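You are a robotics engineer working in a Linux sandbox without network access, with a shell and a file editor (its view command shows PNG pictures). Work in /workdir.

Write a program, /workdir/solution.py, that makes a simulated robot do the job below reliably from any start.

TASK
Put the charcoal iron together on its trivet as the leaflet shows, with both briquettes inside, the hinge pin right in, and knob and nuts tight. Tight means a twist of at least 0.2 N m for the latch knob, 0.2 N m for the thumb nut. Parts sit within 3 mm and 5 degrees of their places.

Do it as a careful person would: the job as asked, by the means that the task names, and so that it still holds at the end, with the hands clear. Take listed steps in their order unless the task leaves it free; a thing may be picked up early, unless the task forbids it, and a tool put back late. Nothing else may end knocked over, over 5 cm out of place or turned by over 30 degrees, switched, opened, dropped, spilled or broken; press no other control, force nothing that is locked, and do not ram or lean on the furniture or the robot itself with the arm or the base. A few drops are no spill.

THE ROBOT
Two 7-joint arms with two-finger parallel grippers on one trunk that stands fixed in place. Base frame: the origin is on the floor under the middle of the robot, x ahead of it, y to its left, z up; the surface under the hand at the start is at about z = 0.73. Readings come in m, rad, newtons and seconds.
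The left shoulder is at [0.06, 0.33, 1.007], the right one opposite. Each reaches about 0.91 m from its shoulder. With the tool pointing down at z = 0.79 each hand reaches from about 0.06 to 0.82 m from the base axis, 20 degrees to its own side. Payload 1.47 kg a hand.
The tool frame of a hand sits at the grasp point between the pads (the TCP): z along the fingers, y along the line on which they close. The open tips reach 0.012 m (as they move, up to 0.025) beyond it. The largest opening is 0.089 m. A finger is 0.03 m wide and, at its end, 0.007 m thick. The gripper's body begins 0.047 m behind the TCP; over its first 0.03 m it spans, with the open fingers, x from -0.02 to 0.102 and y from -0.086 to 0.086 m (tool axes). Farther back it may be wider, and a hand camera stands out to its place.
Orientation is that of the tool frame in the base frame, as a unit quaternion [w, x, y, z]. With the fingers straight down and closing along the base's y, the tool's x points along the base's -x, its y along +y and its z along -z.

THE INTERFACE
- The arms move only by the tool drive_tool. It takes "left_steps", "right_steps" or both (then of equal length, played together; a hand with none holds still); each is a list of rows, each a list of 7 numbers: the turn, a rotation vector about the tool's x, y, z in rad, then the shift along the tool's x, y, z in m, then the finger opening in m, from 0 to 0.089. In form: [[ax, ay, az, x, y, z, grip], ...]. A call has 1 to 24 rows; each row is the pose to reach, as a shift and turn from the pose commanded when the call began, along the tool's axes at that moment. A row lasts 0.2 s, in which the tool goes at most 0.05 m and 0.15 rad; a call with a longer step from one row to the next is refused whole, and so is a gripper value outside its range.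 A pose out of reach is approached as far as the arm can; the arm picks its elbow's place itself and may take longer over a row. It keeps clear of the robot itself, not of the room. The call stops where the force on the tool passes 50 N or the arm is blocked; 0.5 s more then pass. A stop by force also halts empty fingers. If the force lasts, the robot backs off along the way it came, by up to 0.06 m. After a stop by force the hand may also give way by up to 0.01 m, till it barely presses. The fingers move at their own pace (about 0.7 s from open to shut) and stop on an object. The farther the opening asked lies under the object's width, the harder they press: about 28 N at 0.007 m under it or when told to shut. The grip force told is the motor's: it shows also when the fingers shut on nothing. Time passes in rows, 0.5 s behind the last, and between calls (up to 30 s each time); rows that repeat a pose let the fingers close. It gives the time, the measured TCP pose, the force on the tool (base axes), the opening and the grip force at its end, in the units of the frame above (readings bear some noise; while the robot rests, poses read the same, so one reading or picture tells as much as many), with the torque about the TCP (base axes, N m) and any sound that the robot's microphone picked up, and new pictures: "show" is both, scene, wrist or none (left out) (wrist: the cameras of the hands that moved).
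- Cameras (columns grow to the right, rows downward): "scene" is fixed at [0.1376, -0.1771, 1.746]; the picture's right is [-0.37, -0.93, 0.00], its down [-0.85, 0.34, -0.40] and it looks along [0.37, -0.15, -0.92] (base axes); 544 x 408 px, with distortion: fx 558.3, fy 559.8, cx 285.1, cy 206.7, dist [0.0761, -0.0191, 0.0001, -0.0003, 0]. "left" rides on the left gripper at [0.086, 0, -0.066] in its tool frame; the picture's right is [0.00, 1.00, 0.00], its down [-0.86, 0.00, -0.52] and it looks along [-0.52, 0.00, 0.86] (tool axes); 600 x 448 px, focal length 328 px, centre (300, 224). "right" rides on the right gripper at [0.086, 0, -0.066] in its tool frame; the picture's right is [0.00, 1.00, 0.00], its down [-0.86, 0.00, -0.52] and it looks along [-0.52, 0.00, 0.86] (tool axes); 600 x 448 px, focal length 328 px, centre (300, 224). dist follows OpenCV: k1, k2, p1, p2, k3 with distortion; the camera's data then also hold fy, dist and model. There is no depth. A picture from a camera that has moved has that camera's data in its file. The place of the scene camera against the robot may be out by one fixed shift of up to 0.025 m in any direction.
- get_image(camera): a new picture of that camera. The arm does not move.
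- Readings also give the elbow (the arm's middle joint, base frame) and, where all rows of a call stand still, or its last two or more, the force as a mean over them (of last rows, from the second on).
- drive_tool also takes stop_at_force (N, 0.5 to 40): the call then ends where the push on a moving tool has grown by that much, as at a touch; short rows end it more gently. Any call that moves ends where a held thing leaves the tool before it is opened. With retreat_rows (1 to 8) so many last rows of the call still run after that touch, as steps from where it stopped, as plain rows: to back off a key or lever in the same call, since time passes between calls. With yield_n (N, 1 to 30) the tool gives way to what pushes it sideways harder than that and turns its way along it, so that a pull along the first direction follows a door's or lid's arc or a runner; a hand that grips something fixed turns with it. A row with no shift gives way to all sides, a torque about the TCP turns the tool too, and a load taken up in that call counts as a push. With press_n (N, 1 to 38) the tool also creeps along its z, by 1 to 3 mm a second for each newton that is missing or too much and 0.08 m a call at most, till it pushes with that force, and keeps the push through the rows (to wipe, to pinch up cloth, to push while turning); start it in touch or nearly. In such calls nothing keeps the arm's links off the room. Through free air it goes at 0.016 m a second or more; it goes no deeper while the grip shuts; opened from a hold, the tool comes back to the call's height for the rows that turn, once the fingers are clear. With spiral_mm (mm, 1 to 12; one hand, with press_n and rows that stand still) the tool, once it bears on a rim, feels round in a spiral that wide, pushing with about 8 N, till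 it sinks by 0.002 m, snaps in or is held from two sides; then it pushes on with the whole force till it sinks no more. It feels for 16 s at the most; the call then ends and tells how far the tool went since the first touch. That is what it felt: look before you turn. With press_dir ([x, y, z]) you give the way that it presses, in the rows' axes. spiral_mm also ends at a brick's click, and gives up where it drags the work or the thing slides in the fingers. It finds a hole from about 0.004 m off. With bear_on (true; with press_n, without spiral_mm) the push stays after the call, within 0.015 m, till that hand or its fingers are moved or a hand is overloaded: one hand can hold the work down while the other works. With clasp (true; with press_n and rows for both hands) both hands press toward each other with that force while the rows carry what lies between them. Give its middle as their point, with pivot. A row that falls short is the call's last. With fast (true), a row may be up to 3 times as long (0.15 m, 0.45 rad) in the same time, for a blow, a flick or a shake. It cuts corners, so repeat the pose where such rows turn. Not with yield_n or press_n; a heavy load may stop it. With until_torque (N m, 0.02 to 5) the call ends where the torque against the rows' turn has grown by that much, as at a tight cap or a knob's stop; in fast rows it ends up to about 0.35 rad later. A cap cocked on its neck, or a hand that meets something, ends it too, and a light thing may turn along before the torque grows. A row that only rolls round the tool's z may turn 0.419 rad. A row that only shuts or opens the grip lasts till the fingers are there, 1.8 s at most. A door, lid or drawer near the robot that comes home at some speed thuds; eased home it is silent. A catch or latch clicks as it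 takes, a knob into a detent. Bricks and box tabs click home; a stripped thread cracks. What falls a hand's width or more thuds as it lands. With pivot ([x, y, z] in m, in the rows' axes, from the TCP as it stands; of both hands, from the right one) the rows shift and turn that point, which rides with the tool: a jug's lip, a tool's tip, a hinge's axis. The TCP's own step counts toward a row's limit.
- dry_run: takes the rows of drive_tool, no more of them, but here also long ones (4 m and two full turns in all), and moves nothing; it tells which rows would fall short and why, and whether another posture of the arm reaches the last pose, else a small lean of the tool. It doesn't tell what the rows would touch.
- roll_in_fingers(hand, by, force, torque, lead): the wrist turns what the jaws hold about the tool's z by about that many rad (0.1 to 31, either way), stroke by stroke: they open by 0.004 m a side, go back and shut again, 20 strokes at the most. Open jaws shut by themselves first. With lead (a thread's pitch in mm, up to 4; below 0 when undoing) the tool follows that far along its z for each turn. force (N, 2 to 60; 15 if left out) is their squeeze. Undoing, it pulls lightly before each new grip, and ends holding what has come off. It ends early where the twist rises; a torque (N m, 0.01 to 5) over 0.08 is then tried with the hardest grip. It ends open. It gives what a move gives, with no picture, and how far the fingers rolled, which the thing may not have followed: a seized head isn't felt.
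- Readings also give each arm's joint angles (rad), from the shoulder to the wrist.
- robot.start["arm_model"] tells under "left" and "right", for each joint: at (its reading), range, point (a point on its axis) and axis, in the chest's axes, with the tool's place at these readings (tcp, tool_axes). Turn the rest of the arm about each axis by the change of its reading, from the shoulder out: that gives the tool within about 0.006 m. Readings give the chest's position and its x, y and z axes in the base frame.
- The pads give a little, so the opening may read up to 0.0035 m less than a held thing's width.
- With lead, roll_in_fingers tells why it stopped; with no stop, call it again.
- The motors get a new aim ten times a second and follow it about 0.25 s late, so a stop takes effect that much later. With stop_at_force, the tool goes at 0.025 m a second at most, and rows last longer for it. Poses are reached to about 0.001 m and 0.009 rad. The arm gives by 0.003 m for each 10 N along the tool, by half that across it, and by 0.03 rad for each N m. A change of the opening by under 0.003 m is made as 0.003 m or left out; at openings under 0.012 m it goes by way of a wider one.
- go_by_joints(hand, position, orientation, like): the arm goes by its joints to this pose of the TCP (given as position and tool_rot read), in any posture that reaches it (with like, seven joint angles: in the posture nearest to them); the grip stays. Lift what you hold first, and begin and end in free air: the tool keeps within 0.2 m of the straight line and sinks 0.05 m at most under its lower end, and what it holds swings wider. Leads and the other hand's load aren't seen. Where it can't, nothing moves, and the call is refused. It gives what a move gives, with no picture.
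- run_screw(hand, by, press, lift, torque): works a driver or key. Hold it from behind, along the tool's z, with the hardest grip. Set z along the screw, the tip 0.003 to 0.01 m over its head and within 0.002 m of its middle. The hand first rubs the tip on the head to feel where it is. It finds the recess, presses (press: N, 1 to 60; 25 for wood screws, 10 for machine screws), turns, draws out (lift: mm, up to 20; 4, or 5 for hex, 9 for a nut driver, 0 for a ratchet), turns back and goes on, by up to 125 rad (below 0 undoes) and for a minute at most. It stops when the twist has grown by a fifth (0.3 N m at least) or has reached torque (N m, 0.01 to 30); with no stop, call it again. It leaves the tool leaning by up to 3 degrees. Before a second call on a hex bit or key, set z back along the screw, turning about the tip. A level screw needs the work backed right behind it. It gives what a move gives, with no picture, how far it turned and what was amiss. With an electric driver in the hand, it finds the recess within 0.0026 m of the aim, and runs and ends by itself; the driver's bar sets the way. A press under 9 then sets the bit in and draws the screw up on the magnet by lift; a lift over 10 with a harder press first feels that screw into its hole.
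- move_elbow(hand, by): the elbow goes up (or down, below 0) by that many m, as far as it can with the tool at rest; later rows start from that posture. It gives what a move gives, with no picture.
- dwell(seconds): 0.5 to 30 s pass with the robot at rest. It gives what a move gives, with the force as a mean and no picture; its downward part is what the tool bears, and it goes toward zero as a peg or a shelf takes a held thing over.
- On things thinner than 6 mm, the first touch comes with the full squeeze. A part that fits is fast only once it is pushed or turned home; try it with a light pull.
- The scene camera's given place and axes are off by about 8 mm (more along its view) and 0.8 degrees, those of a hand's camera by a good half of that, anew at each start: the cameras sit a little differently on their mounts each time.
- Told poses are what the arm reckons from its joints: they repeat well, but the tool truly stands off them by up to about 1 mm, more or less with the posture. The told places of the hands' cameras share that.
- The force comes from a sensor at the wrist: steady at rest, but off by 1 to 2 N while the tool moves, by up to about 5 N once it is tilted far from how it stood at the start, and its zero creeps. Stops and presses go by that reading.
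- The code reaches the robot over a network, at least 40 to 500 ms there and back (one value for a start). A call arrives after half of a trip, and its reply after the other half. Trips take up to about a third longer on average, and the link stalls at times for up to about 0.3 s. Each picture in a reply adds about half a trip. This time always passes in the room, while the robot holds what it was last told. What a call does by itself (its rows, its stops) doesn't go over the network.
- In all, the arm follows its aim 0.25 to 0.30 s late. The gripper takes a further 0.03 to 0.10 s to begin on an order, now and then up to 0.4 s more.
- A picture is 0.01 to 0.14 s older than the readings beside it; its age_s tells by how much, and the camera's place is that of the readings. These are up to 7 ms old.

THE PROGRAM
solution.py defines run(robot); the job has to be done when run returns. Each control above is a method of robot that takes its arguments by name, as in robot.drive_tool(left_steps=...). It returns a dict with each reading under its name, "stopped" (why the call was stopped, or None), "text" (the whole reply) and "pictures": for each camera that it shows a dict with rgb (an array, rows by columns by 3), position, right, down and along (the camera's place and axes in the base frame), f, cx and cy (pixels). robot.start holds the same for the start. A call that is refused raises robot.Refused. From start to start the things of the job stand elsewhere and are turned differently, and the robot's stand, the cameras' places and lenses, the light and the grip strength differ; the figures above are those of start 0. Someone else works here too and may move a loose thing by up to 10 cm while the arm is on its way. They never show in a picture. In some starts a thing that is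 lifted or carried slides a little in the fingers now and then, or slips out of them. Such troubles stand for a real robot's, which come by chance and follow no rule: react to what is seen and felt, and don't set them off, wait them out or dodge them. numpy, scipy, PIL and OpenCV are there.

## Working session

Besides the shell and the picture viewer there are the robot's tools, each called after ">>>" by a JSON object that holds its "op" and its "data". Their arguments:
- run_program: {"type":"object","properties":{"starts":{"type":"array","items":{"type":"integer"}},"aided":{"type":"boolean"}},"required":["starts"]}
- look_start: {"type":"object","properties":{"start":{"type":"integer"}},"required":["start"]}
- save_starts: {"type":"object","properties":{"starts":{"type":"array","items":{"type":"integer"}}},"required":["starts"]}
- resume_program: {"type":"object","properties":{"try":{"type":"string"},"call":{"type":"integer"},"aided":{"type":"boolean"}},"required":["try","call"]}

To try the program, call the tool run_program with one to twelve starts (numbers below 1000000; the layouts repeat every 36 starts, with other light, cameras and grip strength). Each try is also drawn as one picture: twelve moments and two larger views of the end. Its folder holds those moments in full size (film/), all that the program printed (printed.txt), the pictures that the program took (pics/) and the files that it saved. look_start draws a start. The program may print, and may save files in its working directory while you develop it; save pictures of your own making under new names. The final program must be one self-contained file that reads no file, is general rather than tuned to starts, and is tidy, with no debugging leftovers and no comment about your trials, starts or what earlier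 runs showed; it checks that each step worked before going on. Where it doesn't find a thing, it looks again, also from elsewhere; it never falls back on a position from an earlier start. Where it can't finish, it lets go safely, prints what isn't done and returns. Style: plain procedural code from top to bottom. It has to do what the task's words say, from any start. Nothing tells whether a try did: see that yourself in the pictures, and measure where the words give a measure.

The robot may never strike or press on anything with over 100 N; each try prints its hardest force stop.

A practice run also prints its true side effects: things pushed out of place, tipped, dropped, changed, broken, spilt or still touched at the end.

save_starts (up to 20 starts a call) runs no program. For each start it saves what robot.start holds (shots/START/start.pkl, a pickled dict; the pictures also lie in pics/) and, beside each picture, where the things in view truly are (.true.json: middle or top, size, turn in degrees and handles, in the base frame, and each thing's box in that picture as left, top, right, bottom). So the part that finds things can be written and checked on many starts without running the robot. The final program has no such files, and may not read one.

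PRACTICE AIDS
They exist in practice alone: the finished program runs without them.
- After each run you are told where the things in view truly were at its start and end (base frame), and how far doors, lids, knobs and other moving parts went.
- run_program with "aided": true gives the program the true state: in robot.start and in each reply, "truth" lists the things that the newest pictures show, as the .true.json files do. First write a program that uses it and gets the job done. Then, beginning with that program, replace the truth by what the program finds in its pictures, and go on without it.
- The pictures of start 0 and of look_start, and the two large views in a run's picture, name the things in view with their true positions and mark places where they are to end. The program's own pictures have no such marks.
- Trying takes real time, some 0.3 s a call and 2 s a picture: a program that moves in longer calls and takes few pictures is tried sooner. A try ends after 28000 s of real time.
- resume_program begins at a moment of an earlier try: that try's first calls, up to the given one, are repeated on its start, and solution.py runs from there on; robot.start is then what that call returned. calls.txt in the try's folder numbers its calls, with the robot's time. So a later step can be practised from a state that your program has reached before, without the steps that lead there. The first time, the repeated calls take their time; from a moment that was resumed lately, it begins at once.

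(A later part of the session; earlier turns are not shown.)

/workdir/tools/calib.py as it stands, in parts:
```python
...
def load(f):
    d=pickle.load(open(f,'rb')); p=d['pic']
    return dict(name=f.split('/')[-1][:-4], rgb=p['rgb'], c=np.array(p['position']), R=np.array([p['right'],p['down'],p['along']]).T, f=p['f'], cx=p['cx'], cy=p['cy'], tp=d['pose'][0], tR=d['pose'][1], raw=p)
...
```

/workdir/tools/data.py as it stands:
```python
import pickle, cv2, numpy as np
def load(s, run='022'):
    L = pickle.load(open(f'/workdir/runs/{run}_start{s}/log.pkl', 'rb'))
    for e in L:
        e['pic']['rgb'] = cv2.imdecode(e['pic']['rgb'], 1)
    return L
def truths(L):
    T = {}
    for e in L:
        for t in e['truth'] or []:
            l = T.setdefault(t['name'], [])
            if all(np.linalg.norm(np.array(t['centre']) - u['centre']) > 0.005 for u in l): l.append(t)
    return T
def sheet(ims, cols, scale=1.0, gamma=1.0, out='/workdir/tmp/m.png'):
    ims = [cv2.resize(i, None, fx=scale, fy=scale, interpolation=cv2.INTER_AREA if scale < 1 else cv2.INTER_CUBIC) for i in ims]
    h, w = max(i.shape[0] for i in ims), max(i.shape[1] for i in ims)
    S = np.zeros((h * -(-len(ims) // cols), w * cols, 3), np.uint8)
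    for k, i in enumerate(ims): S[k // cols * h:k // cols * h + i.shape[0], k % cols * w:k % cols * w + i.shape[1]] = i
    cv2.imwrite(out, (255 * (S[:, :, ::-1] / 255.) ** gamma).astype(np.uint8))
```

>>> {"op": "run_program", "data": {"starts": [738,739,740,741,742,743], "aided": false}}

```text
start 738: the program ran to its end; ended at 1179 s after 657 calls; force stops 0; side effects: none; picture: runs/067_start738/film.png
truly, at the start (base frame, m): fire grate middle [0.287, -0.346, 0.754], turned 84.0 degrees; charcoal briquette middle [0.333, -0.126, 0.748], turned -154.0 degrees; charcoal briquette middle [0.266, -0.188, 0.748], turned 113.0 degrees; iron lid middle [0.543, -0.384, 0.783], turned 96.0 degrees; hinge pin middle [0.438, -0.67, 0.746], turned -90.0 degrees; handle pillar middle [0.259, -0.628, 0.758], turned 0.0 degrees; handle pillar middle [0.532, -0.597, 0.758], turned 67.0 degrees; wooden handle middle [0.275, -0.498, 0.743], turned 152.0 degrees; latch knob middle [0.354, -0.666, 0.753], turned -127.0 degrees; thumb nut middle [0.385, -0.56, 0.745], turned -90.0 degrees; thumb nut middle [0.434, -0.608, 0.745], turned 114.0 degrees; pressure screw middle [0.455, -0.035, 0.767], turned -90.0 degrees; spacer tube middle [0.53, -0.05, 0.764], turned -90.0 degrees; spacer tube middle [0.53, 0.0, 0.764], turned -90.0 degrees; wing nut middle [0.385, -0.005, 0.749], turned -90.0 degrees; charcoal iron body middle [0.41, -0.393, 0.791], turned -90.0 degrees
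truly, at the end (base frame, m): charcoal briquette middle [0.411, -0.337, 0.788], turned -150.0 degrees; iron lid middle [0.41, -0.393, 0.866], turned -91.0 degrees; hinge pin middle [0.403, -0.294, 0.822], turned -91.0 degrees; handle pillar middle [0.411, -0.43, 0.852], turned 23.0 degrees; handle pillar middle [0.411, -0.331, 0.852], turned -167.0 degrees; wooden handle middle [0.411, -0.38, 0.893], turned 90.0 degrees; latch knob middle [0.409, -0.476, 0.839], turned 165.0 degrees; thumb nut middle [0.41, -0.43, 0.913], turned 16.0 degrees; thumb nut middle [0.411, -0.33, 0.913], turned 159.0 degrees; charcoal iron body middle [0.41, -0.393, 0.791], turned -90.0 degrees; lower roller middle [0.354, 0.326, 0.759], turned -180.0 degrees; leaflet middle [0.733, -0.411, 0.863], turned -88.0 degrees; wing nut middle [0.385, 0.08, 0.749], turned -90.0 degrees; thick washer middle [0.465, 0.095, 0.749], turned -90.0 degrees
briquette: it slipped out of the fingers
done

start 739: the program ran to its end; ended at 1184 s after 612 calls; force stops 0; side effects: none; picture: runs/067_start739/film.png
truly, at the start (base frame, m): fire grate middle [0.599, -0.041, 0.754], turned 15.0 degrees; charcoal briquette middle [0.442, -0.022, 0.748], turned 149.0 degrees; charcoal briquette middle [0.379, -0.128, 0.748], turned -176.0 degrees; iron lid middle [0.665, -0.264, 0.783], turned -88.0 degrees; hinge pin middle [0.537, -0.52, 0.746], turned -90.0 degrees; handle pillar middle [0.646, -0.443, 0.758], turned 38.0 degrees; handle pillar middle [0.586, -0.376, 0.758], turned 156.0 degrees; wooden handle middle [0.365, -0.376, 0.743], turned -29.0 degrees; latch knob middle [0.465, -0.503, 0.753], turned -91.0 degrees; thumb nut middle [0.535, -0.42, 0.745],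 turned -149.0 degrees; thumb nut middle [0.525, -0.477, 0.745], turned -100.0 degrees; pressure screw middle [0.555, 0.115, 0.767], turned -90.0 degrees; wing nut middle [0.485, 0.145, 0.749], turned -90.0 degrees; spacer tube middle [0.63, 0.1, 0.764], turned -90.0 degrees; charcoal iron body middle [0.51, -0.243, 0.791], turned -90.0 degrees; spacer tube middle [0.63, 0.15, 0.764], turned -90.0 degrees
truly, at the end (base frame, m): fire grate middle [0.51, -0.235, 0.783], turned -90.0 degrees; charcoal briquette middle [0.509, -0.269, 0.788], turned 90.0 degrees; charcoal briquette middle [0.51, -0.186, 0.788], turned 90.0 degrees; iron lid middle [0.51, -0.243, 0.866], turned -90.0 degrees; hinge pin middle [0.502, -0.144, 0.822], turned -90.0 degrees; handle pillar middle [0.51, -0.181, 0.852], turned -24.0 degrees; handle pillar middle [0.51, -0.28, 0.852], turned 135.0 degrees; wooden handle middle [0.51, -0.23, 0.893], turned -91.0 degrees; latch knob middle [0.509, -0.326, 0.839], turned 172.0 degrees; thumb nut middle [0.509, -0.28, 0.913], turned -150.0 degrees; thumb nut middle [0.51, -0.18, 0.913], turned -67.0 degrees; charcoal iron body middle [0.509, -0.243, 0.791], turned -90.0 degrees; upper roller middle [0.374, 0.49, 0.759], turned 180.0 degrees; lower roller middle [0.454, 0.475, 0.759], turned 180.0 degrees; leaflet middle [0.852, -0.199, 0.863], turned -90.0 degrees; wing nut middle [0.485, 0.23, 0.749], turned -90.0 degrees
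done

start 740: the program ran to its end; ended at 2481 s after 1129 calls; force stops 0; side effects: none; picture: runs/067_start740/film.png
truly, at the start (base frame, m): fire grate middle [0.676, 0.001, 0.754], turned -179.0 degrees; charcoal briquette middle [0.445, -0.011, 0.748], turned 140.0 degrees; charcoal briquette middle [0.512, -0.127, 0.748], turned 32.0 degrees; iron lid middle [0.763, -0.214, 0.783], turned 84.0 degrees; hinge pin middle [0.637, -0.52, 0.746], turned -90.0 degrees; handle pillar middle [0.511, -0.431, 0.738], turned 94.0 degrees; handle pillar middle [0.491, -0.223, 0.758], turned 1.0 degrees; wooden handle middle [0.465, -0.398, 0.743], turned -108.0 degrees; latch knob middle [0.518, -0.566, 0.745], turned 23.0 degrees; thumb nut middle [0.803, -0.38, 0.737], turned -140.0 degrees; thumb nut middle [0.599, -0.467, 0.745], turned 121.0 degrees; charcoal iron body middle [0.61, -0.243, 0.791], turned -90.0 degrees
truly, at the end (base frame, m): fire grate middle [0.61, -0.236, 0.783], turned -91.0 degrees; charcoal briquette middle [0.61, -0.269, 0.788], turned 89.0 degrees; charcoal briquette middle [0.61, -0.187, 0.788], turned 29.0 degrees; iron lid middle [0.61, -0.243, 0.866], turned -91.0 degrees; hinge pin middle [0.603, -0.144, 0.822], turned -91.0 degrees; handle pillar middle [0.511, -0.431, 0.738], turned 94.0 degrees; handle pillar middle [0.611, -0.181, 0.852], turned -22.0 degrees; wooden handle middle [0.465, -0.398, 0.743], turned -108.0 degrees; latch knob middle [0.609, -0.326, 0.839], turned -131.0 degrees; thumb nut middle [0.803, -0.38, 0.737], turned -140.0 degrees; thumb nut middle [0.599, -0.467, 0.745], turned 121.0 degrees; pressure screw middle [0.655, 0.115, 0.767], turned -90.0 degrees; wing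 nut middle [0.585, 0.145, 0.749], turned -90.0 degrees; crank middle [0.472, 0.18, 0.741], turned 0.0 degrees; charcoal iron body middle [0.61, -0.243, 0.791], turned -91.0 degrees; spacer tube middle [0.73, 0.1, 0.764], turned -90.0 degrees
pillar: it isn't where it was
pillar: it isn't where it was
pillar: it isn't where it was
pillar: it isn't where it was
pillar: it isn't to be seen
pillar: it isn't to be seen
pillar: it isn't to be seen
pillar: it isn't to be seen
pillar: it isn't to be seen
pillar: it isn't where it was
pillar: it isn't where it was
pillar: it isn't where it was
not done: pillar, handle, nut, nut

start 741: the program ran to its end; ended at 1484 s after 734 calls; force stops 0; side effects: none; picture: runs/067_start741/film.png
truly, at the start (base frame, m): fire grate middle [0.529, -0.129, 0.754], turned -95.0 degrees; charcoal briquette middle [0.285, -0.209, 0.748], turned 35.0 degrees; charcoal briquette middle [0.376, -0.159, 0.748], turned -158.0 degrees; iron lid middle [0.596, -0.343, 0.783], turned -87.0 degrees; hinge pin middle [0.488, -0.62, 0.746], turned -90.0 degrees; handle pillar middle [0.351, -0.363, 0.758], turned 28.0 degrees; handle pillar middle [0.528, -0.515, 0.766], turned 93.0 degrees; wooden handle middle [0.33, -0.624, 0.743], turned -137.0 degrees; latch knob middle [0.425, -0.623, 0.753], turned -90.0 degrees; thumb nut middle [0.571, -0.589, 0.737], turned -80.0 degrees; thumb nut middle [0.469, -0.54, 0.745], turned -87.0 degrees; charcoal iron body middle [0.46, -0.343, 0.791], turned -90.0 degrees; pressure screw middle [0.505, 0.015, 0.767], turned -90.0 degrees; spacer tube middle [0.58, 0.0, 0.764], turned -90.0 degrees; wing nut middle [0.435, 0.045, 0.749], turned -90.0 degrees; spacer tube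 middle [0.58, 0.05, 0.764], turned -90.0 degrees
truly, at the end (base frame, m): fire grate middle [0.46, -0.335, 0.783], turned -91.0 degrees; charcoal briquette middle [0.46, -0.369, 0.788], turned -90.0 degrees; iron lid middle [0.46, -0.342, 0.866], turned -91.0 degrees; hinge pin middle [0.453, -0.243, 0.822], turned -92.0 degrees; handle pillar middle [0.461, -0.28, 0.852], turned -25.0 degrees; handle pillar middle [0.46, -0.38, 0.852], turned 158.0 degrees; wooden handle middle [0.46, -0.329, 0.893], turned 90.0 degrees; latch knob middle [0.459, -0.426, 0.839], turned -65.0 degrees; thumb nut middle [0.461, -0.28, 0.913], turned -113.0 degrees; thumb nut middle [0.46, -0.38, 0.913], turned -32.0 degrees; charcoal iron body middle [0.46, -0.342, 0.791], turned -91.0 degrees; lower roller middle [0.404, 0.376, 0.759], turned -180.0 degrees; leaflet middle [0.786, -0.282, 0.863], turned -83.0 degrees; wing nut middle [0.435, 0.13, 0.749], turned -90.0 degrees; thick washer middle [0.515, 0.145, 0.749], turned -90.0 degrees; crank middle [0.322, 0.08, 0.741], turned 0.0 degrees
briquette: it slipped out of the fingers
knob: it slipped out of the fingers
done

start 742: the program ran to its end; ended at 1363 s after 754 calls; force stops 0; side effects: none; picture: runs/067_start742/film.png
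truly, at the start (base frame, m): fire grate middle [0.609, -0.081, 0.754], turned 56.0 degrees; charcoal briquette middle [0.387, -0.081, 0.748], turned -16.0 degrees; charcoal briquette middle [0.459, -0.156, 0.748], turned -4.0 degrees; iron lid middle [0.725, -0.319, 0.783], turned -92.0 degrees; hinge pin middle [0.588, -0.57, 0.746], turned -90.0 degrees; handle pillar middle [0.671, -0.558, 0.758], turned 180.0 degrees; handle pillar middle [0.385, -0.42, 0.758], turned 2.0 degrees; wooden handle middle [0.454, -0.284, 0.743], turned -98.0 degrees; latch knob middle [0.51, -0.582, 0.753], turned 1.0 degrees; thumb nut middle [0.536, -0.484, 0.745], turned -4.0 degrees; thumb nut middle [0.625, -0.513, 0.745], turned -81.0 degrees; pressure screw middle [0.605, 0.065, 0.767], turned -90.0 degrees; wing nut middle [0.535, 0.095, 0.749], turned -90.0 degrees; crank middle [0.422, 0.13, 0.741], turned 0.0 degrees; wing nut middle [0.535, 0.18, 0.749], turned -90.0 degrees; spacer tube middle [0.68, 0.05, 0.764], turned -90.0 degrees
truly, at the end (base frame, m): fire grate middle [0.56, -0.285, 0.783], turned -90.0 degrees; charcoal briquette middle [0.56, -0.319, 0.788], turned -90.0 degrees; charcoal briquette middle [0.56, -0.236, 0.788], turned -90.0 degrees; iron lid middle [0.56, -0.293, 0.866], turned -90.0 degrees; hinge pin middle [0.552, -0.194, 0.822], turned -91.0 degrees; handle pillar middle [0.56, -0.23, 0.852], turned 111.0 degrees; handle pillar middle [0.559, -0.33, 0.852], turned -81.0 degrees; wooden handle middle [0.56, -0.279, 0.893], turned 90.0 degrees; latch knob middle [0.559, -0.376, 0.839], turned -69.0 degrees; thumb nut middle [0.56, -0.23, 0.913], turned 41.0 degrees; thumb nut middle [0.559, -0.33, 0.913], turned -47.0 degrees;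 charcoal iron body middle [0.56, -0.293, 0.791], turned -90.0 degrees; lower roller middle [0.504, 0.426, 0.759], turned -180.0 degrees; crank middle [0.422, 0.13, 0.741], turned 0.0 degrees; leaflet middle [0.917, -0.171, 0.863], turned -91.0 degrees; wing nut middle [0.535, 0.18, 0.749], turned -90.0 degrees
pillar: it slipped out of the fingers
done

start 743: the program ran to its end; ended at 1092 s after 619 calls; force stops 0; side effects: none; picture: runs/067_start743/film.png
truly, at the start (base frame, m): fire grate middle [0.417, -0.277, 0.754], turned 94.0 degrees; charcoal briquette middle [0.398, -0.016, 0.748], turned -47.0 degrees; charcoal briquette middle [0.581, -0.121, 0.748], turned -9.0 degrees; iron lid middle [0.711, -0.375, 0.783], turned -98.0 degrees; hinge pin middle [0.588, -0.57, 0.746], turned -90.0 degrees; handle pillar middle [0.583, -0.458, 0.766], turned -44.0 degrees; handle pillar middle [0.744, -0.215, 0.758], turned 69.0 degrees; wooden handle middle [0.43, -0.49, 0.743], turned -102.0 degrees; latch knob middle [0.506, -0.584, 0.753], turned -172.0 degrees; thumb nut middle [0.535, -0.46, 0.745], turned -90.0 degrees; thumb nut middle [0.538, -0.518, 0.745], turned -108.0 degrees; pressure screw middle [0.605, 0.065, 0.767], turned -90.0 degrees; wing nut middle [0.535, 0.095, 0.749], turned -90.0 degrees; charcoal iron body middle [0.56, -0.293, 0.791], turned -90.0 degrees; crank middle [0.422, 0.13, 0.741], turned 0.0 degrees; spacer tube middle [0.68, 0.05, 0.764], turned -90.0 degrees
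truly, at the end (base frame, m): fire grate middle [0.56, -0.286, 0.783], turned -91.0 degrees; charcoal briquette middle [0.56, -0.319, 0.788], turned -90.0 degrees; charcoal briquette middle [0.56, -0.236, 0.788], turned -150.0 degrees; iron lid middle [0.56, -0.293, 0.866], turned -91.0 degrees; hinge pin middle [0.552, -0.194, 0.822], turned -90.0 degrees; handle pillar middle [0.561, -0.23, 0.852], turned -21.0 degrees; handle pillar middle [0.559, -0.33, 0.852], turned 156.0 degrees; wooden handle middle [0.56, -0.28, 0.893], turned 89.0 degrees; latch knob middle [0.559, -0.376, 0.839], turned 111.0 degrees; thumb nut middle [0.56, -0.23, 0.913], turned -56.0 degrees; thumb nut middle [0.559, -0.33, 0.913], turned -48.0 degrees; charcoal iron body middle [0.56, -0.293, 0.791], turned -90.0 degrees; upper roller middle [0.424, 0.44, 0.759], turned -180.0 degrees; leaflet middle [0.908, -0.219, 0.863], turned -93.0 degrees; crank middle [0.422, 0.13, 0.741], turned 0.0 degrees; wing nut middle [0.535, 0.18, 0.749], turned -90.0 degrees
done
```

```bash
cd /workdir && md5sum solution.py tmp/final_066.py && ls runs/067_start740/pics/*right.png | xargs -n1 basename | cut -d_ -f1 | sort -n | head -16 | tr '\n' ' '; python3 - <<'E'
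import json,glob,os,numpy as np
from PIL import Image, ImageDraw
fs=sorted(glob.glob('runs/067_start740/pics/*_right.json'),key=lambda f:int(os.path.basename(f).split('_')[0]))
P=np.array([.511,-.431,.738]); cells=[]
for f in fs:
    d=json.load(open(f)); v=P-d['position']; z=v@d['along']
    if z<=0: continue
    u,w=300+d['f']*(v@d['right'])/z,224+d['f']*(v@d['down'])/z
    if 60<u<540 and 50<w<290: cells.append((f,u,w,z))
print(len(cells))
cells=cells[:4]+cells[len(cells)//2:len(cells)//2+4]
im=Image.new('RGB',(1280,640))
for k,(f,u,w,z) in enumerate(cells):
    p=Image.open(f.replace('.json','.png')).convert('RGB').crop((int(u-80),int(w-80),int(u+80),int(w+80))).resize((320,320),Image.BICUBIC)
    ImageDraw.Draw(p).text((4,4),os.path.basename(f),fill=(255,255,0)); im.paste(p,((k%4)*320,(k//4)*320))
im.save('tmp/sheet.png')
E
```

```text
5d003bc505049ffd226ba9e7fe31a8fb  solution.py
5d003bc505049ffd226ba9e7fe31a8fb  tmp/final_066.py
000 006 009 012 015 019 022 025 028 031 034 037 040 045 051 055 76
```

View /workdir/tmp/sheet.png

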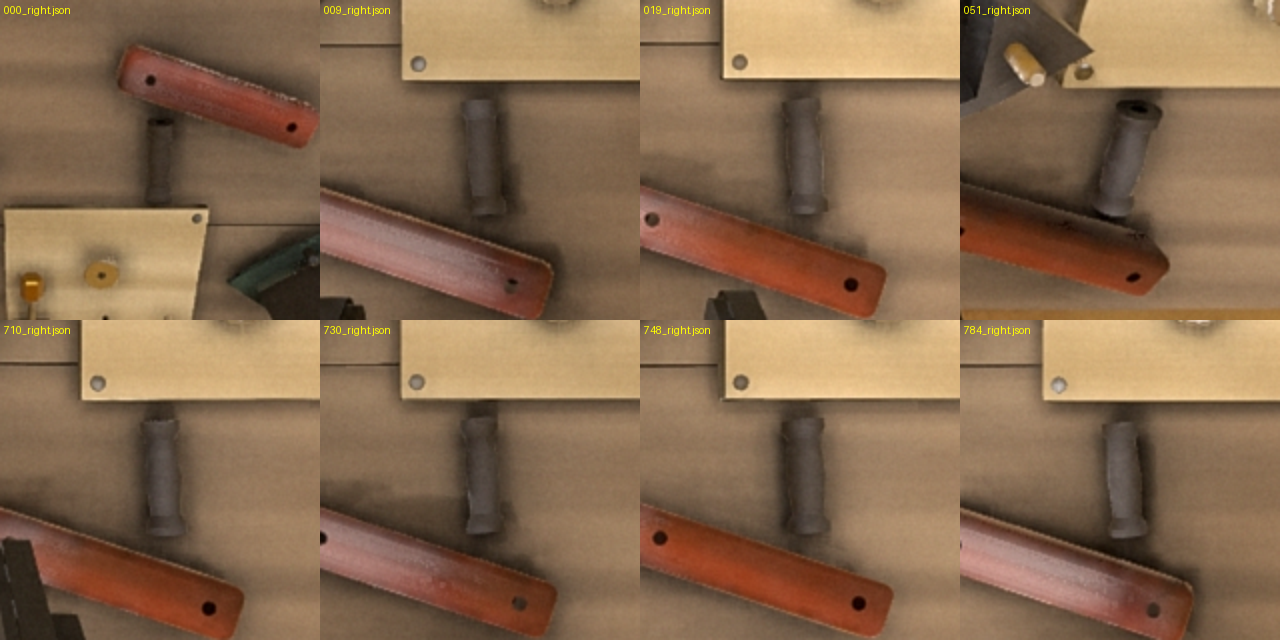

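```bash
cd /workdir && sed -n 221,264p solution.py; sed -n 347,392p solution.py; sed -n 427,515p solution.py; sed -n 647,766p solution.py; sed -n 1099,1116p solution.py
```

```text
# ------------------------------------------------------------------ fitting shapes to pictures

def view_of(picture, tool, width):
    """A picture with its edge strengths, in units of its grain."""
    rgb, lens = picture['rgb'], np.array([[picture['f'], 0, picture['cx'] - 0.5],
                                          [0, picture.get('fy', picture['f']), picture['cy'] - 0.5], [0, 0, 1]])
    if picture.get('dist') is not None:
        rgb = cv2.undistort(rgb, lens, np.array(picture['dist'], float))
    level = np.sqrt(rgb.astype(np.float32) + 10)
    channels = level @ np.float32([[0.33, 1.0, -0.5], [0.34, 0.0, 1.0], [0.33, -1.0, -0.5]])
    channels = np.dstack([cv2.GaussianBlur(channels[..., k], (0, 0), blur) for k, blur in enumerate((0.7, 1.1, 1.1))])
    across, down = (cv2.Scharr(channels, cv2.CV_32F, dx, 1 - dx) for dx in (1, 0))
    grain = np.maximum(np.median(np.hypot(across, down).reshape(-1, 3), axis=0), 0.6)
    grain = np.maximum(grain, 0.8 * grain[0])
    across, down = across / grain, down / grain
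    tensor = np.dstack([(across ** 2).sum(axis=2), (across * down).sum(axis=2), (down ** 2).sum(axis=2)])
    return dict(rgb=rgb, lens=lens, tensor=tensor, tool=tool, width=width, hand=hand_shape(width))


def pixels_of(view, points):
    """Where points in the camera's frame show."""
    scaled = points @ view['lens'].T
    return scaled[..., :2] / np.maximum(scaled[..., 2:], 1e-3)


def in_frame(view, pixels, border=4):
    return ((pixels > border) & (pixels < np.array(view['rgb'].shape[1::-1]) - border)).all(axis=-1)


def sighted(shape, view, pose):
    """The edge samples in sight of a shape posed in the camera's frame, with their pixels and normals."""
    found = visible_edges(shape, inverse(pose)[:3, 3])
    points = apply(pose, shape['points'][found])
    pixels = pixels_of(view, points)
    along = pixels_of(view, points + 0.1 * shape['tangents'][found] @ pose[:3, :3].T) - pixels
    keep = in_frame(view, pixels) & (points[:, 2] > 20) & (length(along) * points[:, 2] > 0.03 * view['lens'][0, 0])
    keep &= ~hidden(view['hand'], apply(STATE['mount'], points), STATE['mount'][:3, 3])
    for other, pose in view.get('blockers', ()):
        if other is not shape:
            relative = inverse(pose) @ view['tool'] @ STATE['mount']
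            keep &= ~hidden(other, apply(relative, points), relative[:3, 3])
    return found[keep], pixels[keep], unit(along[keep])[:, ::-1] * (1, -1)




def borne_out(name, pose, view):
    """A part's edge samples in sight, their normals, and how well the picture bears out each."""
    found, pixels, normals = sighted(SHAPES[name], view, in_camera(view, pose))
    if not len(found):
        return found, normals, np.zeros(0)
    steps = np.arange(-8, 9) / 2
    offsets, weights = nearest_edges(edge_profiles(view, pixels, normals, steps), steps, 1.0)
    return found, normals, weights * np.exp(-offsets ** 2)


def support(name, pose, views):
    """How well the pictures bear out a part's edges, in their worse half plus in their worst direction."""
    (total, count), worst = np.zeros((2, len(SHAPES[name]['points']))), 0.0
    for found, normals, borne in (borne_out(name, pose, view) for view in views):
        total[found] += borne
        count[found] += 1
        shares = np.linalg.solve(normals.T @ normals + 0.1 * np.eye(2), normals.T * borne @ normals)
        worst += len(found) * np.linalg.eigvals(shares).real.min()
    if count.sum() < 20:
        return 0.0
    borne = np.sort(np.repeat(total / np.maximum(count, 1), count.astype(int)))
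    return borne[:len(borne) // 2].mean() + worst / count.sum()


def evidence(name, pose, views):
    """How much of the pictures a part explains: the sum by which its edges are borne out better than by chance."""
    return sum((borne_out(name, pose, view)[2] - 0.25).sum() for view in views)


def colour_suits(name, pose, views):
    """Whether brass parts look yellow against the table and the others don't, and cast ones look dark."""
    corners, seen = SHAPES[name]['corners'][0], []
    for view in views:
        points = apply(in_camera(view, pose), (corners + corners.mean(axis=0)) / 2)
        pixels = pixels_of(view, points)
        keep = in_frame(view, pixels) & ~hidden(view['hand'], apply(STATE['mount'], points), STATE['mount'][:3, 3])
        seen += [view['rgb'][row, column] for column, row in pixels[keep].astype(int)]
    if not seen:
        return False
    _, green, blue = np.log((np.array(seen) + 5.0) / (STATE['table colour'] + 5)).T
    dark, yellow = np.median(green) < -0.2, np.median(green - blue)
    return yellow > 0.3 if name in ('knob', 'pin') else yellow < 0.55 and (dark or name not in ('pillar', 'briquette'))




def level_edges(view):
    """Each pixel's edge as if it lay level: its strength times its doubled direction in the room; and where the hand isn't."""
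    xx, xy, yy = view['tensor'].transpose(2, 0, 1)
    major = (xx + yy + np.hypot(xx - yy, 2 * xy)) / 2
    strength = np.sqrt(np.maximum(major - 3 * (xx + yy - major), 0))
    angle = np.arctan2(2 * xy, xx - yy) / 2
    rows, columns = np.indices(angle.shape)
    lines = np.dstack([np.cos(angle), np.sin(angle), -columns * np.cos(angle) - rows * np.sin(angle)])
    normals = lines @ view['lens'] @ (view['tool'] @ STATE['mount'])[:2, :3].T
    doubled = 2 * np.arctan2(normals[..., 1], normals[..., 0])
    strength = strength ** 2 / (strength ** 2 + 3 * strength + 6)
    clear = np.ones(angle.shape, np.float32)
    for corners in view['hand']['corners']:
        pixels = pixels_of(view, apply(inverse(STATE['mount']), corners))
        cv2.fillConvexPoly(clear, cv2.convexHull(np.clip(pixels, -5000, 5000).astype(np.int32)), 0)
    clear = cv2.erode(clear, np.ones((9, 9), np.uint8))
    return np.dstack([strength * np.cos(doubled) * clear, strength * np.sin(doubled) * clear, clear]).astype(np.float32)


def edge_volumes(views, low, high, earlier=()):
    """A fine and a coarse grid over the table whose levels hold the edges on which the views agree, less those of earlier views."""
    cameras = [view['lens'] @ inverse(view['tool'] @ STATE['mount'])[:3] for view in views]
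    edges, pasts = [level_edges(view) for view in views], edge_volumes(earlier, low, high) if earlier else (None, None)
    blur = 0.5 * max(np.mean([view['lens'][0, 0] / (eye_of(view)[2] - STATE['table']) for view in views]) - 0.2, 1)
    return [dict(cameras=cameras, edges=[cv2.GaussianBlur(image, (0, 0), blur * cell) for image in edges], past=past, levels={},
                 low=np.array(low, float), cell=cell, size=tuple(int(n) for n in (np.array(high) - low) / cell))
            for cell, past in zip((1.5, 3.0), pasts)]


def volume_level(volume, z):
    if z not in volume['levels']:
        plane = np.array([[volume['cell'], 0, volume['low'][0]], [0, volume['cell'], volume['low'][1]], [0, 0, z], [0, 0, 1]])
        total = sum(cv2.warpPerspective(edges, camera @ plane, volume['size'], flags=cv2.INTER_LINEAR | cv2.WARP_INVERSE_MAP)
                    for camera, edges in zip(volume['cameras'], volume['edges']))
        level = np.array([np.pad(total[..., k] / (total[..., 2] + 0.5), 100) for k in (0, 1)])
        if volume['past']:
            level *= 1 - np.clip((level * volume_level(volume['past'], z)).sum(axis=0) / ((level ** 2).sum(axis=0) + 1e-3), 0, 1)
        volume['levels'][z] = level
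    return volume['levels'][z]


def template_of(shape, pose, eyes):
    """The edges that show to eyes so placed against the part, with their doubled directions if level, weighted by how often they show."""
    weights = np.zeros(len(shape['points']))
    for eye in apply(inverse(pose) @ moved(*pose[:3, 3]), eyes):
        weights[visible_edges(shape, eye)] += 1
    tangents, sight = shape['tangents'] @ pose[:3, :3].T, eyes.mean(axis=0)
    tangents -= tangents[:, 2:] * sight / sight[2]
    keep = np.random.default_rng(0).permutation(np.flatnonzero((weights > len(eyes) / 5) & (length(tangents) > 0.66)))[:110]
    return apply(pose, shape['points'][keep]), 2 * heading(tangents[keep].T) + 180, weights[keep] / weights[keep].sum()


def likely_poses(volume, name, rests, count, taken):
    """The poses outside the taken outlines where the volume looks most like the part; a rest is a pose and the turns to try."""
    width, height = volume['size']
    best, which, tried = np.zeros((height, width), np.float32), np.zeros((height, width), int), []
    for rest, turns in rests:
        points, doubled, weights = template_of(SHAPES[name], rest, apply(turned(z=-turns.mean()), volume.get('eyes', ALL_ROUND)))
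        for turn in turns:
            score = np.zeros_like(best)
            cells = np.rint(apply(turned(z=turn), points)[:, :2] / volume['cell']).astype(int) + 100
            for (i, j), z, angle, weight in zip(cells, 4 * np.rint(points[:, 2] / 4), np.radians(doubled + 2 * turn), weights):
                for part, share in zip(volume_level(volume, z), (np.cos(angle), np.sin(angle))):
                    cv2.scaleAdd(part[j:j + height, i:i + width], weight * share, score, score)
            which[score > best] = len(tried)
            best = np.maximum(best, score)
            tried.append(turned(z=turn) @ rest)
    for spots in taken:
        cv2.fillConvexPoly(best, cv2.convexHull(np.int32((spots - volume['low']) / volume['cell'])), 0)
    found = []
    for _ in range(count):
        j, i = np.unravel_index(best.argmax(), best.shape)
        found.append(moved(*(volume['low'] + volume['cell'] * np.array([i, j]))) @ tried[which[j, i]])
        cv2.circle(best, (int(i), int(j)), int(12 / volume['cell']), 0, -1)
    return found


# ------------------------------------------------------------------ moving the arm

UPPER_ARM, FOREARM, WRIST, WRIST_OFFSET = 297.6, 351.2, (0, 0, -247), 76.0
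LEAST_REACH, MOST_REACH = 160.0, 645.0


class Setback(Exception):
    """A step went wrong in a way that a fresh try may mend."""




def begin(robot):
    shoulder = 1000 * (np.array(robot.start['chest position']) + robot.start['arm_model']['right']['point'][0])
    STATE.update(robot=robot, reply=robot.start, shoulder=shoulder, mount=GIVEN_MOUNT, width=89.0, held=None, things=[], doubted=[], bumps=[],
                 table=730.0, side=-600.0, area=outline_of(block(*zip(*WORKSPACE), [0])[0]), clarity=0.8)
    STATE['aim'] = tool_pose()


# ------------------------------------------------------------------ finding the parts

# For each kind: how many there are, the turn after which it looks the same, and the tilts in which it may also lie.
PROPPED = [(x, y, 0) for x in (-24, -12, 0, 12, 24) for y in (-18, -9, 0, 9, 18) if 0 < abs(x) / 12 + abs(y) / 9 < 3]
ON_ITS_SIDE, ON_ITS_HEAD = (0, 90, 0), (0, 180, 0)
KINDS = {
    'body': (1, 360, []),
    'board': (1, 360, []),
    'lid': (1, 360, PROPPED + [(side * tilt, 0, 0) for tilt in (45, 100, 116) for side in (1, -1)]),
    'grate': (1, 360, PROPPED + [(side * tilt, 0, 0) for tilt in (45, 120, 136) for side in (1, -1)] + [(0, 150, 0), (0, -150, 0)]),
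    'handle': (1, 180, [(0, 9, 0), (0, 20, 0), (20, 0, 0), (90, 0, 0)]),
    'briquette': (2, 60, [(0, 20, 0), (0, 70, 0), ON_ITS_SIDE]),
    'pillar': (2, 1, [(0, 72, 0), ON_ITS_SIDE]),
    'knob': (1, 60, [(0, 25, 0), (0, 62, 0), ON_ITS_SIDE, (0, 118, 0)]),
    'pin': (1, 360, [(0, -14, 0), (0, 14, 0)]),
    'nut': (2, 1, [(0, 25, 0), (0, 50, 0), ON_ITS_SIDE, (0, 155, 0), ON_ITS_HEAD]),
}
PERCHES = {'body': (12, 69), 'grate': (11,), 'lid': (LID_TOP,), 'handle': (26,)}
WORKSPACE = (180, -760), (880, 200)
TRIVET_TOP, BOARD_TOP = 17.0, 8.0
SURE, LIKELY, POSSIBLE = 0.58, 0.43, 0.35


def thing_named(name):
    return next(thing for thing in STATE['things'] if thing['name'] == name)


@functools.cache
def radius_of(name):
    return length(SHAPES[name]['points'] - middle_of(name, np.eye(4))).max()


def floors_for(name):
    return [STATE['table'] + rise for rise in ([TRIVET_TOP] if name == 'body' else [0] if radius_of(name) > 75 else [0, BOARD_TOP])]


def resting(name, tilt, floor):
    """The pose of a part that lies so tilted on a floor, with its middle over the origin."""
    points = apply(turned(*tilt), SHAPES[name]['points'])
    return moved(*-points.mean(axis=0)[:2], floor - min(points[:, 2].min(), 0)) @ turned(*tilt)


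def shows(view, name, pose):
    return in_frame(view, pixels_of(view, middle_of(name, in_camera(view, pose))), -30)


def settled(name, pose, views):
    """A tilted part's pose, shifted along the line of sight till it touches the table or the board, if it nearly does."""
    points = apply(pose, SHAPES[name]['points'])
    gaps = points[:, 2] - STATE['table']
    for board in (thing['pose'] for thing in known() if thing['name'] == 'board'):
        gaps = gaps - BOARD_TOP * (abs(apply(inverse(board), points)[:, :2]) < (63, 73)).all(axis=1)
    if abs(gaps.min()) > 5.5:
        return pose
    sight = np.mean([eye_of(view) for view in views], axis=0) - points.mean(axis=0)
    return fit(name, moved(*-gaps.min() * sight / sight[2]) @ pose, views, (0.7, 0.7, 0.05, 1, 1, 1), sweeps=(0.7,))


def refined(name, pose, views, doubt=1.5):
    """Fit a part freely and as resting on a floor; the resting fit holds unless the free one is clearly better."""
    views = [view for view in views if shows(view, name, pose)]
    if not views:
        return pose, 0.0
    sway = min(120 / radius_of(name), 6) if tilt_of(pose) < 1 else 5
    pose = fit(name, pose, views, (doubt, doubt, 2, sway, sway, 1.5 * doubt + sway))
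    score = support(name, pose, views)
    middle = middle_of(name, pose)
    level = min((moved(*middle[:2]) @ turned(z=heading(pose[:3, 0])) @ resting(name, (0, 0, 0), floor) for floor in floors_for(name)),
                key=lambda level: abs(middle_of(name, level)[2] - middle[2]))
    if tilt_of(pose) < min(360 / radius_of(name), 18) and abs(middle_of(name, level)[2] - middle[2]) < 4:
        rested = fit(name, level, views, (0.7, 0.7, 0.2, 0.01, 0.01, 0.5 * sway), sweeps=(0.7,))
    else:
        rested = settled(name, pose, views) if tilt_of(pose) > 18 else pose
    if support(name, rested, views) > 0.85 * score:
        pose = rested
    if KINDS[name][1] == 1 and 10 < tilt_of(pose) < 170:
        pose = pose @ turned(z=heading(-pose[2, :2]))
    sunken = name != 'body' and apply(pose, SHAPES[name]['points'])[:, 2].min() < STATE['table'] - 3
    return pose, score * (0.5 if sunken or not colour_suits(name, pose, views) else 1.0)


def candidates(name, views, volumes, tilt, floors, taken=(), sectors=0):
    """Fits of a part so tilted at the likeliest places, or else the likeliest one for each of some sectors of its turn."""
    count, period, _ = KINDS[name]
    volume = volumes[int(radius_of(name) > 50)]
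    turns = np.arange(0, 360 if tilt[1] % 180 or tilt[0] else period, np.degrees(2 * volume['cell'] / radius_of(name)))
    poses = [pose for sector in np.array_split(turns, np.clip(len(turns) // 4, 1, sectors or 1))
             for pose in likely_poses(volume, name, [(resting(name, tilt, floor), sector) for floor in floors],
                                      1 if sectors else count + (2 if any(tilt) else 4), taken)]
    fits = [refined(name, pose, views, doubt) for pose in poses for doubt in ((1.5, 4) if volume['past'] else (1.5,))]
    return [dict(name=name, pose=pose, score=score) for pose, score in fits]


def points_of(thing):
    return apply(thing['pose'], SHAPES[thing['name']]['points'])


def overlap(one, other):
    """Whether much of one thing would lie inside the other."""
    points = apply(inverse(other['pose']), points_of(one))
    return (distance_to(SHAPES[other['name']], (2 * points + points.mean(axis=0)) / 3) < 0).mean() > 0.2


def known():
    return [thing for thing in STATE['things'] if not thing.get('lost') and thing is not STATE['held']]


def lacking(name):
    return KINDS[name][0] - sum(thing['name'] == name and not thing.get('lost') for thing in STATE['things'])


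def survey():
    """Calibrate the camera and find the iron's body and the parts round it."""
    park_left_arm()
    views = scan((360, 460, 600), (-460, -290, -120, 50))
    find_mount(views)
    find_body(views)
    if lacking('body'):
        views += scan((390, 530), (-30, -200, -380))
        find_body(views)
    if lacking('body'):
        raise Setback("the iron's body isn't to be seen")
    near = [look_from(pointing_down(apply(thing_named('body')['pose'], (88, 0, 183)), yaw), 40) for yaw in (270, 180, 90)]
    calibrate_mount(views + near, known(), sweeps=())
    take_stock(views)
    STATE['first views'] = views
    if any(map(lacking, GRIPS)):
        search()
```

```bash
cd /workdir && cat tools/env.py | head -50; cat tools/refind.py | head -60; sed -n 170,201p solution.py
```

```text
import sys, pickle, time; sys.path.insert(0, '/workdir/tools')
from data import *
import glob
for f in sorted(glob.glob('/workdir/src/*.py')): exec(compile(open(f).read(), f, 'exec'))
np.set_printoptions(suppress=True, linewidth=170, precision=2)
NOMINAL = GIVEN_MOUNT; STATE['mount'] = NOMINAL.copy()
NAMES = {'charcoal iron body': 'body', 'iron lid': 'lid', 'fire grate': 'grate', 'charcoal briquette': 'briquette', 'wooden handle': 'handle', 'hinge pin': 'pin', 'latch knob': 'knob', 'thumb nut': 'nut', 'handle pillar': 'pillar'}
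MID = dict(body=(87.5, 0, 44.5), lid=(87.5, 0, 53), grate=(0, 0, 24), briquette=(0, 0, 18), handle=(0, 0, 13), pin=(14.5, 0, 0), knob=(0, 0, 15.5), nut=(0, 0, 7), pillar=(0, 0, 28))
def true_pose(t):
    n = NAMES[t['name']]
    return moved(*(np.array(t['centre']) * 1000)) @ turned(z=t['yaw'] + dict(pin=90, knob=30).get(n, 0)) @ moved(*(-np.array(MID[n])))
def mkview(e, camrot=True):
    tp, tR = e['pose']; T = np.eye(4); T[:3, :3] = tR; T[:3, 3] = np.array(tp) * 1000
    p = e['pic']
    if camrot: T[:3, :3] = np.array([p['right'], p['down'], p['along']]).T @ NOMINAL[:3, :3].T
    T = pose_of(T[:3, 3], turn_of(T))
    v = view_of(p, T, e['w'] * 1000); v['tag'] = e.get('tag'); v['blockers'] = []; return v
def overlay(view, items, scale=3, crop=True, gamma=0.7, pad=15):
    im = cv2.resize((255 * (view['rgb'] / 255.) ** gamma).astype(np.uint8), None, fx=scale, fy=scale, interpolation=cv2.INTER_CUBIC); allp = []
    for shape, cam in items:
        f, px, n = sighted(shape, view, cam); allp.append(px)
        for p in px: cv2.circle(im, tuple(np.rint(((p + 0.5) * scale - 0.5) * 4).astype(int)), 3, (0, 255, 0), -1, cv2.LINE_AA, 2)
    allp = np.vstack(allp)
    if crop and len(allp):
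        a, b = np.maximum(allp.min(0) - pad, 0).astype(int) * scale, (allp.max(0) + pad).astype(int) * scale
        im = im[a[1]:b[1], a[0]:b[0]]
    return im
def incam(view, pose): return inverse(view['tool'] @ STATE['mount']) @ pose
import os, json
def run_views(folder):
    """views of a logged run, by call number"""
    V = pickle.load(open(f'/workdir/runs/{folder}/views.pkl', 'rb'))
    fs = sorted(glob.glob(f'/workdir/runs/{folder}/pics/*_right.png'), key=lambda f: int(os.path.basename(f).split('_')[0]))[1:]
    for k, v in enumerate(V):
        own = f'/workdir/runs/{folder}/v{v["call"]}.png'
        v['file'] = own if os.path.exists(own) else fs[k] if k < len(fs) else None
    return {v['call']: v for v in V}
def as_view(v):
    STATE['mount'] = v['mount']; STATE['things'] = v['things']; STATE['held'] = None
    w = view_of(dict(v['pic'], rgb=cv2.imread(v['file'])[:, :, ::-1].copy()), v['tool'], v['width'])
    w['blockers'] = [(SHAPES[v['held']], v['tool'] @ v['hold'])] if v['held'] else []
    return w
def truth_of(v, name):
    return [true_pose(t) for t in v['truth'] if NAMES.get(t['name']) == name]
exec(open('/workdir/tools/lying.py').read())
"""replay logged searches: python3 tools/refind.py half(0/1) [names]"""
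import copy
folders = sorted(os.path.basename(f) for f in glob.glob('/workdir/runs/03[1-9]_start*') + glob.glob('/workdir/runs/0[4-9]?_start*') if os.path.exists(f + '/views.pkl') and not f.endswith(('035_start42', '034_start2')))
only = sys.argv[2].split(',') if len(sys.argv) > 2 else None
tally = {}
for folder in folders[int(sys.argv[1])::2]:
    SS = searches(folder)
    if not SS or not run_views(folder)[SS[0][0]['call']]['truth']: continue
    load_state(folder); seen = set()
    STATE['first views'] = [as_view(v) for v in list(run_views(folder).values())[:12]]
    for S in SS:
        lost = [t['name'] for t in S[0]['things'] if t.get('lost')]
        if not lost or len(S) < 6 or (only and not set(lost) & set(only)): continue
        for a, b in ((0, 6), (0, 18), (12, 30)):
            if len(S) < b: continue
            W = [as_view(v) for v in S[a:b]]; STATE['things'] = copy.deepcopy(S[a]['things'])
            was = [t for t in STATE['things'] if t.get('lost')]; todo = []
            for t in was:
                tr = [u for u in S[b - 1]['truth'] if NAMES.get(u['name']) == t['name'] and u['centre'][2] > 0.7 and all(length(apply(o['pose'], MID[o['name']]) - 1000 * np.array(u['centre'])) > 8 for o in known() if o['name'] == t['name'])]
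                if tr: todo.append((t, tr[0]))
            key = (a, b, tuple((t['name'], tuple(np.round(u['centre'], 2))) for t, u in todo))
            if not todo or key in seen: continue
            seen.add(key); t0 = time.process_time(); find_anywhere(W)
            for t, u in todo:
                c = 1000 * np.array(u['centre']); n = sum(in_frame(w, pixels_of(w, apply(inverse(w['tool'] @ STATE['mount']), c))) for w in W)
                d = length(apply(t['pose'], MID[t['name']]) - c)
                r = 'MISS' if t['lost'] else 'ok' if d < 4.5 else 'WRONG'
                tally[r] = tally.get(r, 0) + 1
                if r != 'ok' or t['score'] < 0.6 * STATE['clarity'] or os.environ.get('ALL'):
                    print(folder, S[0]['call'], a, b, t['name'], 'tilt', u['tilt'], 'in', n, r, '' if t['lost'] else 's%.2f d%.0f t%.0f' % (t['score'] / STATE['clarity'], d, tilt_of(t['pose'])), '%.0fs' % (time.process_time() - t0), flush=True)
print(tally)

FINGER = [block((-14.6, 14.6), (0, 2.15), (-37, 0)), block((-15.7, 15.7), (2.15, 7), (-37, -1)),
          block((-7.9, 7.9), (7, 13.8), (-45, -10.3))]
PAD = [block((-16, 16), (0.6, 7.4), (-37, 0.3)), block((-8, 8), (7, 14.3), (-45, -10))]
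LINK = np.vstack([block((-19, 19), (3, 44), [-78]), block((-19, 19), (3, 21), [-38])])
SHAPES = {
    'body': body_shape(),
    'grate': shape_of([[outline(GRATE, 5.4), outline(GRATE, 10.6)], block((-19, 5.7), (-2.5, 2.5), (10.6, 46.7)),
                       *[block((x - 2.6, x + 2.6), (-half, half), [z]) for x, half in SLOTS for z in (5.4, 10.6)]], 4),
    'briquette': shape_of([lathe([(18.2, 0), (19.7, 1.3), (19.7, 34.7), (18.2, 36)], 6), ring(4.9, 0, 12), ring(4.9, 36, 12)], 2.5),
    'lid': shape_of([[outline(SOLE, 6.4), outline(SOLE, 10)], [outline(MOUTH, z) * (1, 0.98, 1) for z in (0.4, 6.4)],
                     outline(BEAD, 10.3) + (0.4, 0, 0), outline(BEAD, 12) - (0.4, 0, 0),
                     *[ring(3.25, z, 12, STUD_X) for z in (6.2, 10.2)], barrel(8.4, (-12.6, 12.6), 9.1),
                     block((59.6, 92.2), (-5.7, 5.7), (10, 29)), *[lathe([(2.8, 10), (2.8, 105)], 12, x) for x in ROD_XS]], 4),
    'pin': shape_of([apply(turned(y=90), lathe([(7.9, -18), (9.1, -17), (9.1, -1), (7.9, 0)], 6)),
                     apply(turned(y=90), lathe([(3, 0), (3, 42.5), (1.4, 47)], 12))], 1.5),
    'knob': shape_of([lathe([(13.4, 5.6), (13.4, 15)], 6), lathe([(8.9, 0), (8.9, 4)]), ring(2.8, 0, 12),
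                      lathe([(7.8, 16), (5.8, 20), (3.7, 22), (6.1, 25.4), (4.8, 29.3)])], 1.5),
    'pillar': shape_of([lathe([(9.5, 0), (9.5, 4.3), (6.6, 8.2), (8.2, 28), (6.6, 47.8), (9.5, 51.7), (9.5, 56)]),
                        ring(3.25, 0, 12), ring(3.25, 56, 12)], 2),
    'handle': shape_of([[handle_section(x, scale) for x, scale in ((-66.8, 0.85), (-62.4, 1), (62.4, 1), (66.8, 0.85))],
                        *[ring(3.4, z, 12, x) for x in (-50, 50) for z in (0, 26)] * HOLE_WEIGHT], 2.5),
    'nut': shape_of([lathe([(12.75, 4), (12.75, 14)], 24), lathe([(8.5, 0), (8.5, 4)], 18), ring(3.2, 0, 12), ring(3.2, 14, 12)], 1.5),
    'board': shape_of([block((-65, 65), (-75, 75), (0, 8)), block((35.8, 45.8), (-71.4, -41), (8, 13)),
                       *[lathe([(2.3, 8), (2.3, 22)], 8, 34.5) + (0, y, 0) for y in (3.5, 55)],
                       *[ring(3.5, 8, 8, x) + (0, y, 0) for x, y in ((-57.4, 66.6), (56.6, -20.2))]], 3),
    'trivet': shape_of([[outline([(1.16 * x - 12, half + 9) for x, half in SOLE], z) for z in (-17, 4)]], 6),
    'rod ends': shape_of([lathe([(2.8, 80), (2.8, 105)], 12, x) for x in ROD_XS], 1.2),
    'finger': shape_of(FINGER, 2),
}
GIVEN_MOUNT = moved(86, 0, -66) @ turned(y=-31.12) @ turned(z=90)
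```

```bash
cd /workdir && ls && ls src tools tmp | head -120 && md5sum solution.py tmp/final_066.py && wc -l solution.py src/*
```

```text
dev
pics
runs
shots
solution.py
src
start0
tmp
tools
src:
1_geometry.py
2_shapes.py
3_vision.py
4_search.py
5_motion.py
6_finding.py
7_paths.py
8_grips.py
9_job.py

tmp:
3_vision_old.py
B.pkl
P.pkl
R.pkl
a.png
b.png
final_044.py
final_066.py
fk.pkl
fk.py
fk2.py
gap.py
gh.py
groups.pkl
h1.py
h2.py
hv.py
hv_a.out
hv_a.py
hv_b.out
hv_b.py
hv_base.out
hv_base.py
hv_c.out
hv_c.py
hv_d.out
hv_d.py
hv_e.out
hv_e.py
hv_f.out
hv_f.py
hv_g.out
hv_g.py
hv_h.out
hv_h.py
hv_i.out
hv_i.py
hv_j.out
hv_j.py
hvlib.py
leaf0.png
leaf1.png
leaf2.png
lidfit.py
m.png
m2.png
o.png
o1
o1.py
o2
o2.py
o3.py
o4.py
o5.py
probe.py
q.py
q2.py
rc.py
rc0.pkl
rc1.pkl
rc_an.py
rc_an2.py
rc_an3.py
rf.out
sheet.png
sheet47.png
sheet47.py
src_025
src_032
src_035
src_038
src_039
src_040
src_041
src_044
stock0.pkl
stock1.pkl
stock10.pkl
stock11.pkl
stock2.pkl
stock3.pkl
stock4.pkl
stock5.pkl
stock6.pkl
stock7.pkl
stock8.pkl
stock9.pkl
stock_before.txt
t.py
t1.py
t2.py
t3.py

tools:
build.py
bundle.py
cal2.py
calib.py
data.py
ed.py
env.py
groups.py
lying.py
mont.py
nogrip.py
plans.py
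refind.py
rf.sh
5d003bc505049ffd226ba9e7fe31a8fb  solution.py
5d003bc505049ffd226ba9e7fe31a8fb  tmp/final_066.py
  1737 solution.py
   135 src/1_geometry.py
    83 src/2_shapes.py
   203 src/3_vision.py
    82 src/4_search.py
   150 src/5_motion.py
   231 src/6_finding.py
   256 src/7_paths.py
   332 src/8_grips.py
   265 src/9_job.py
  3474 total
```

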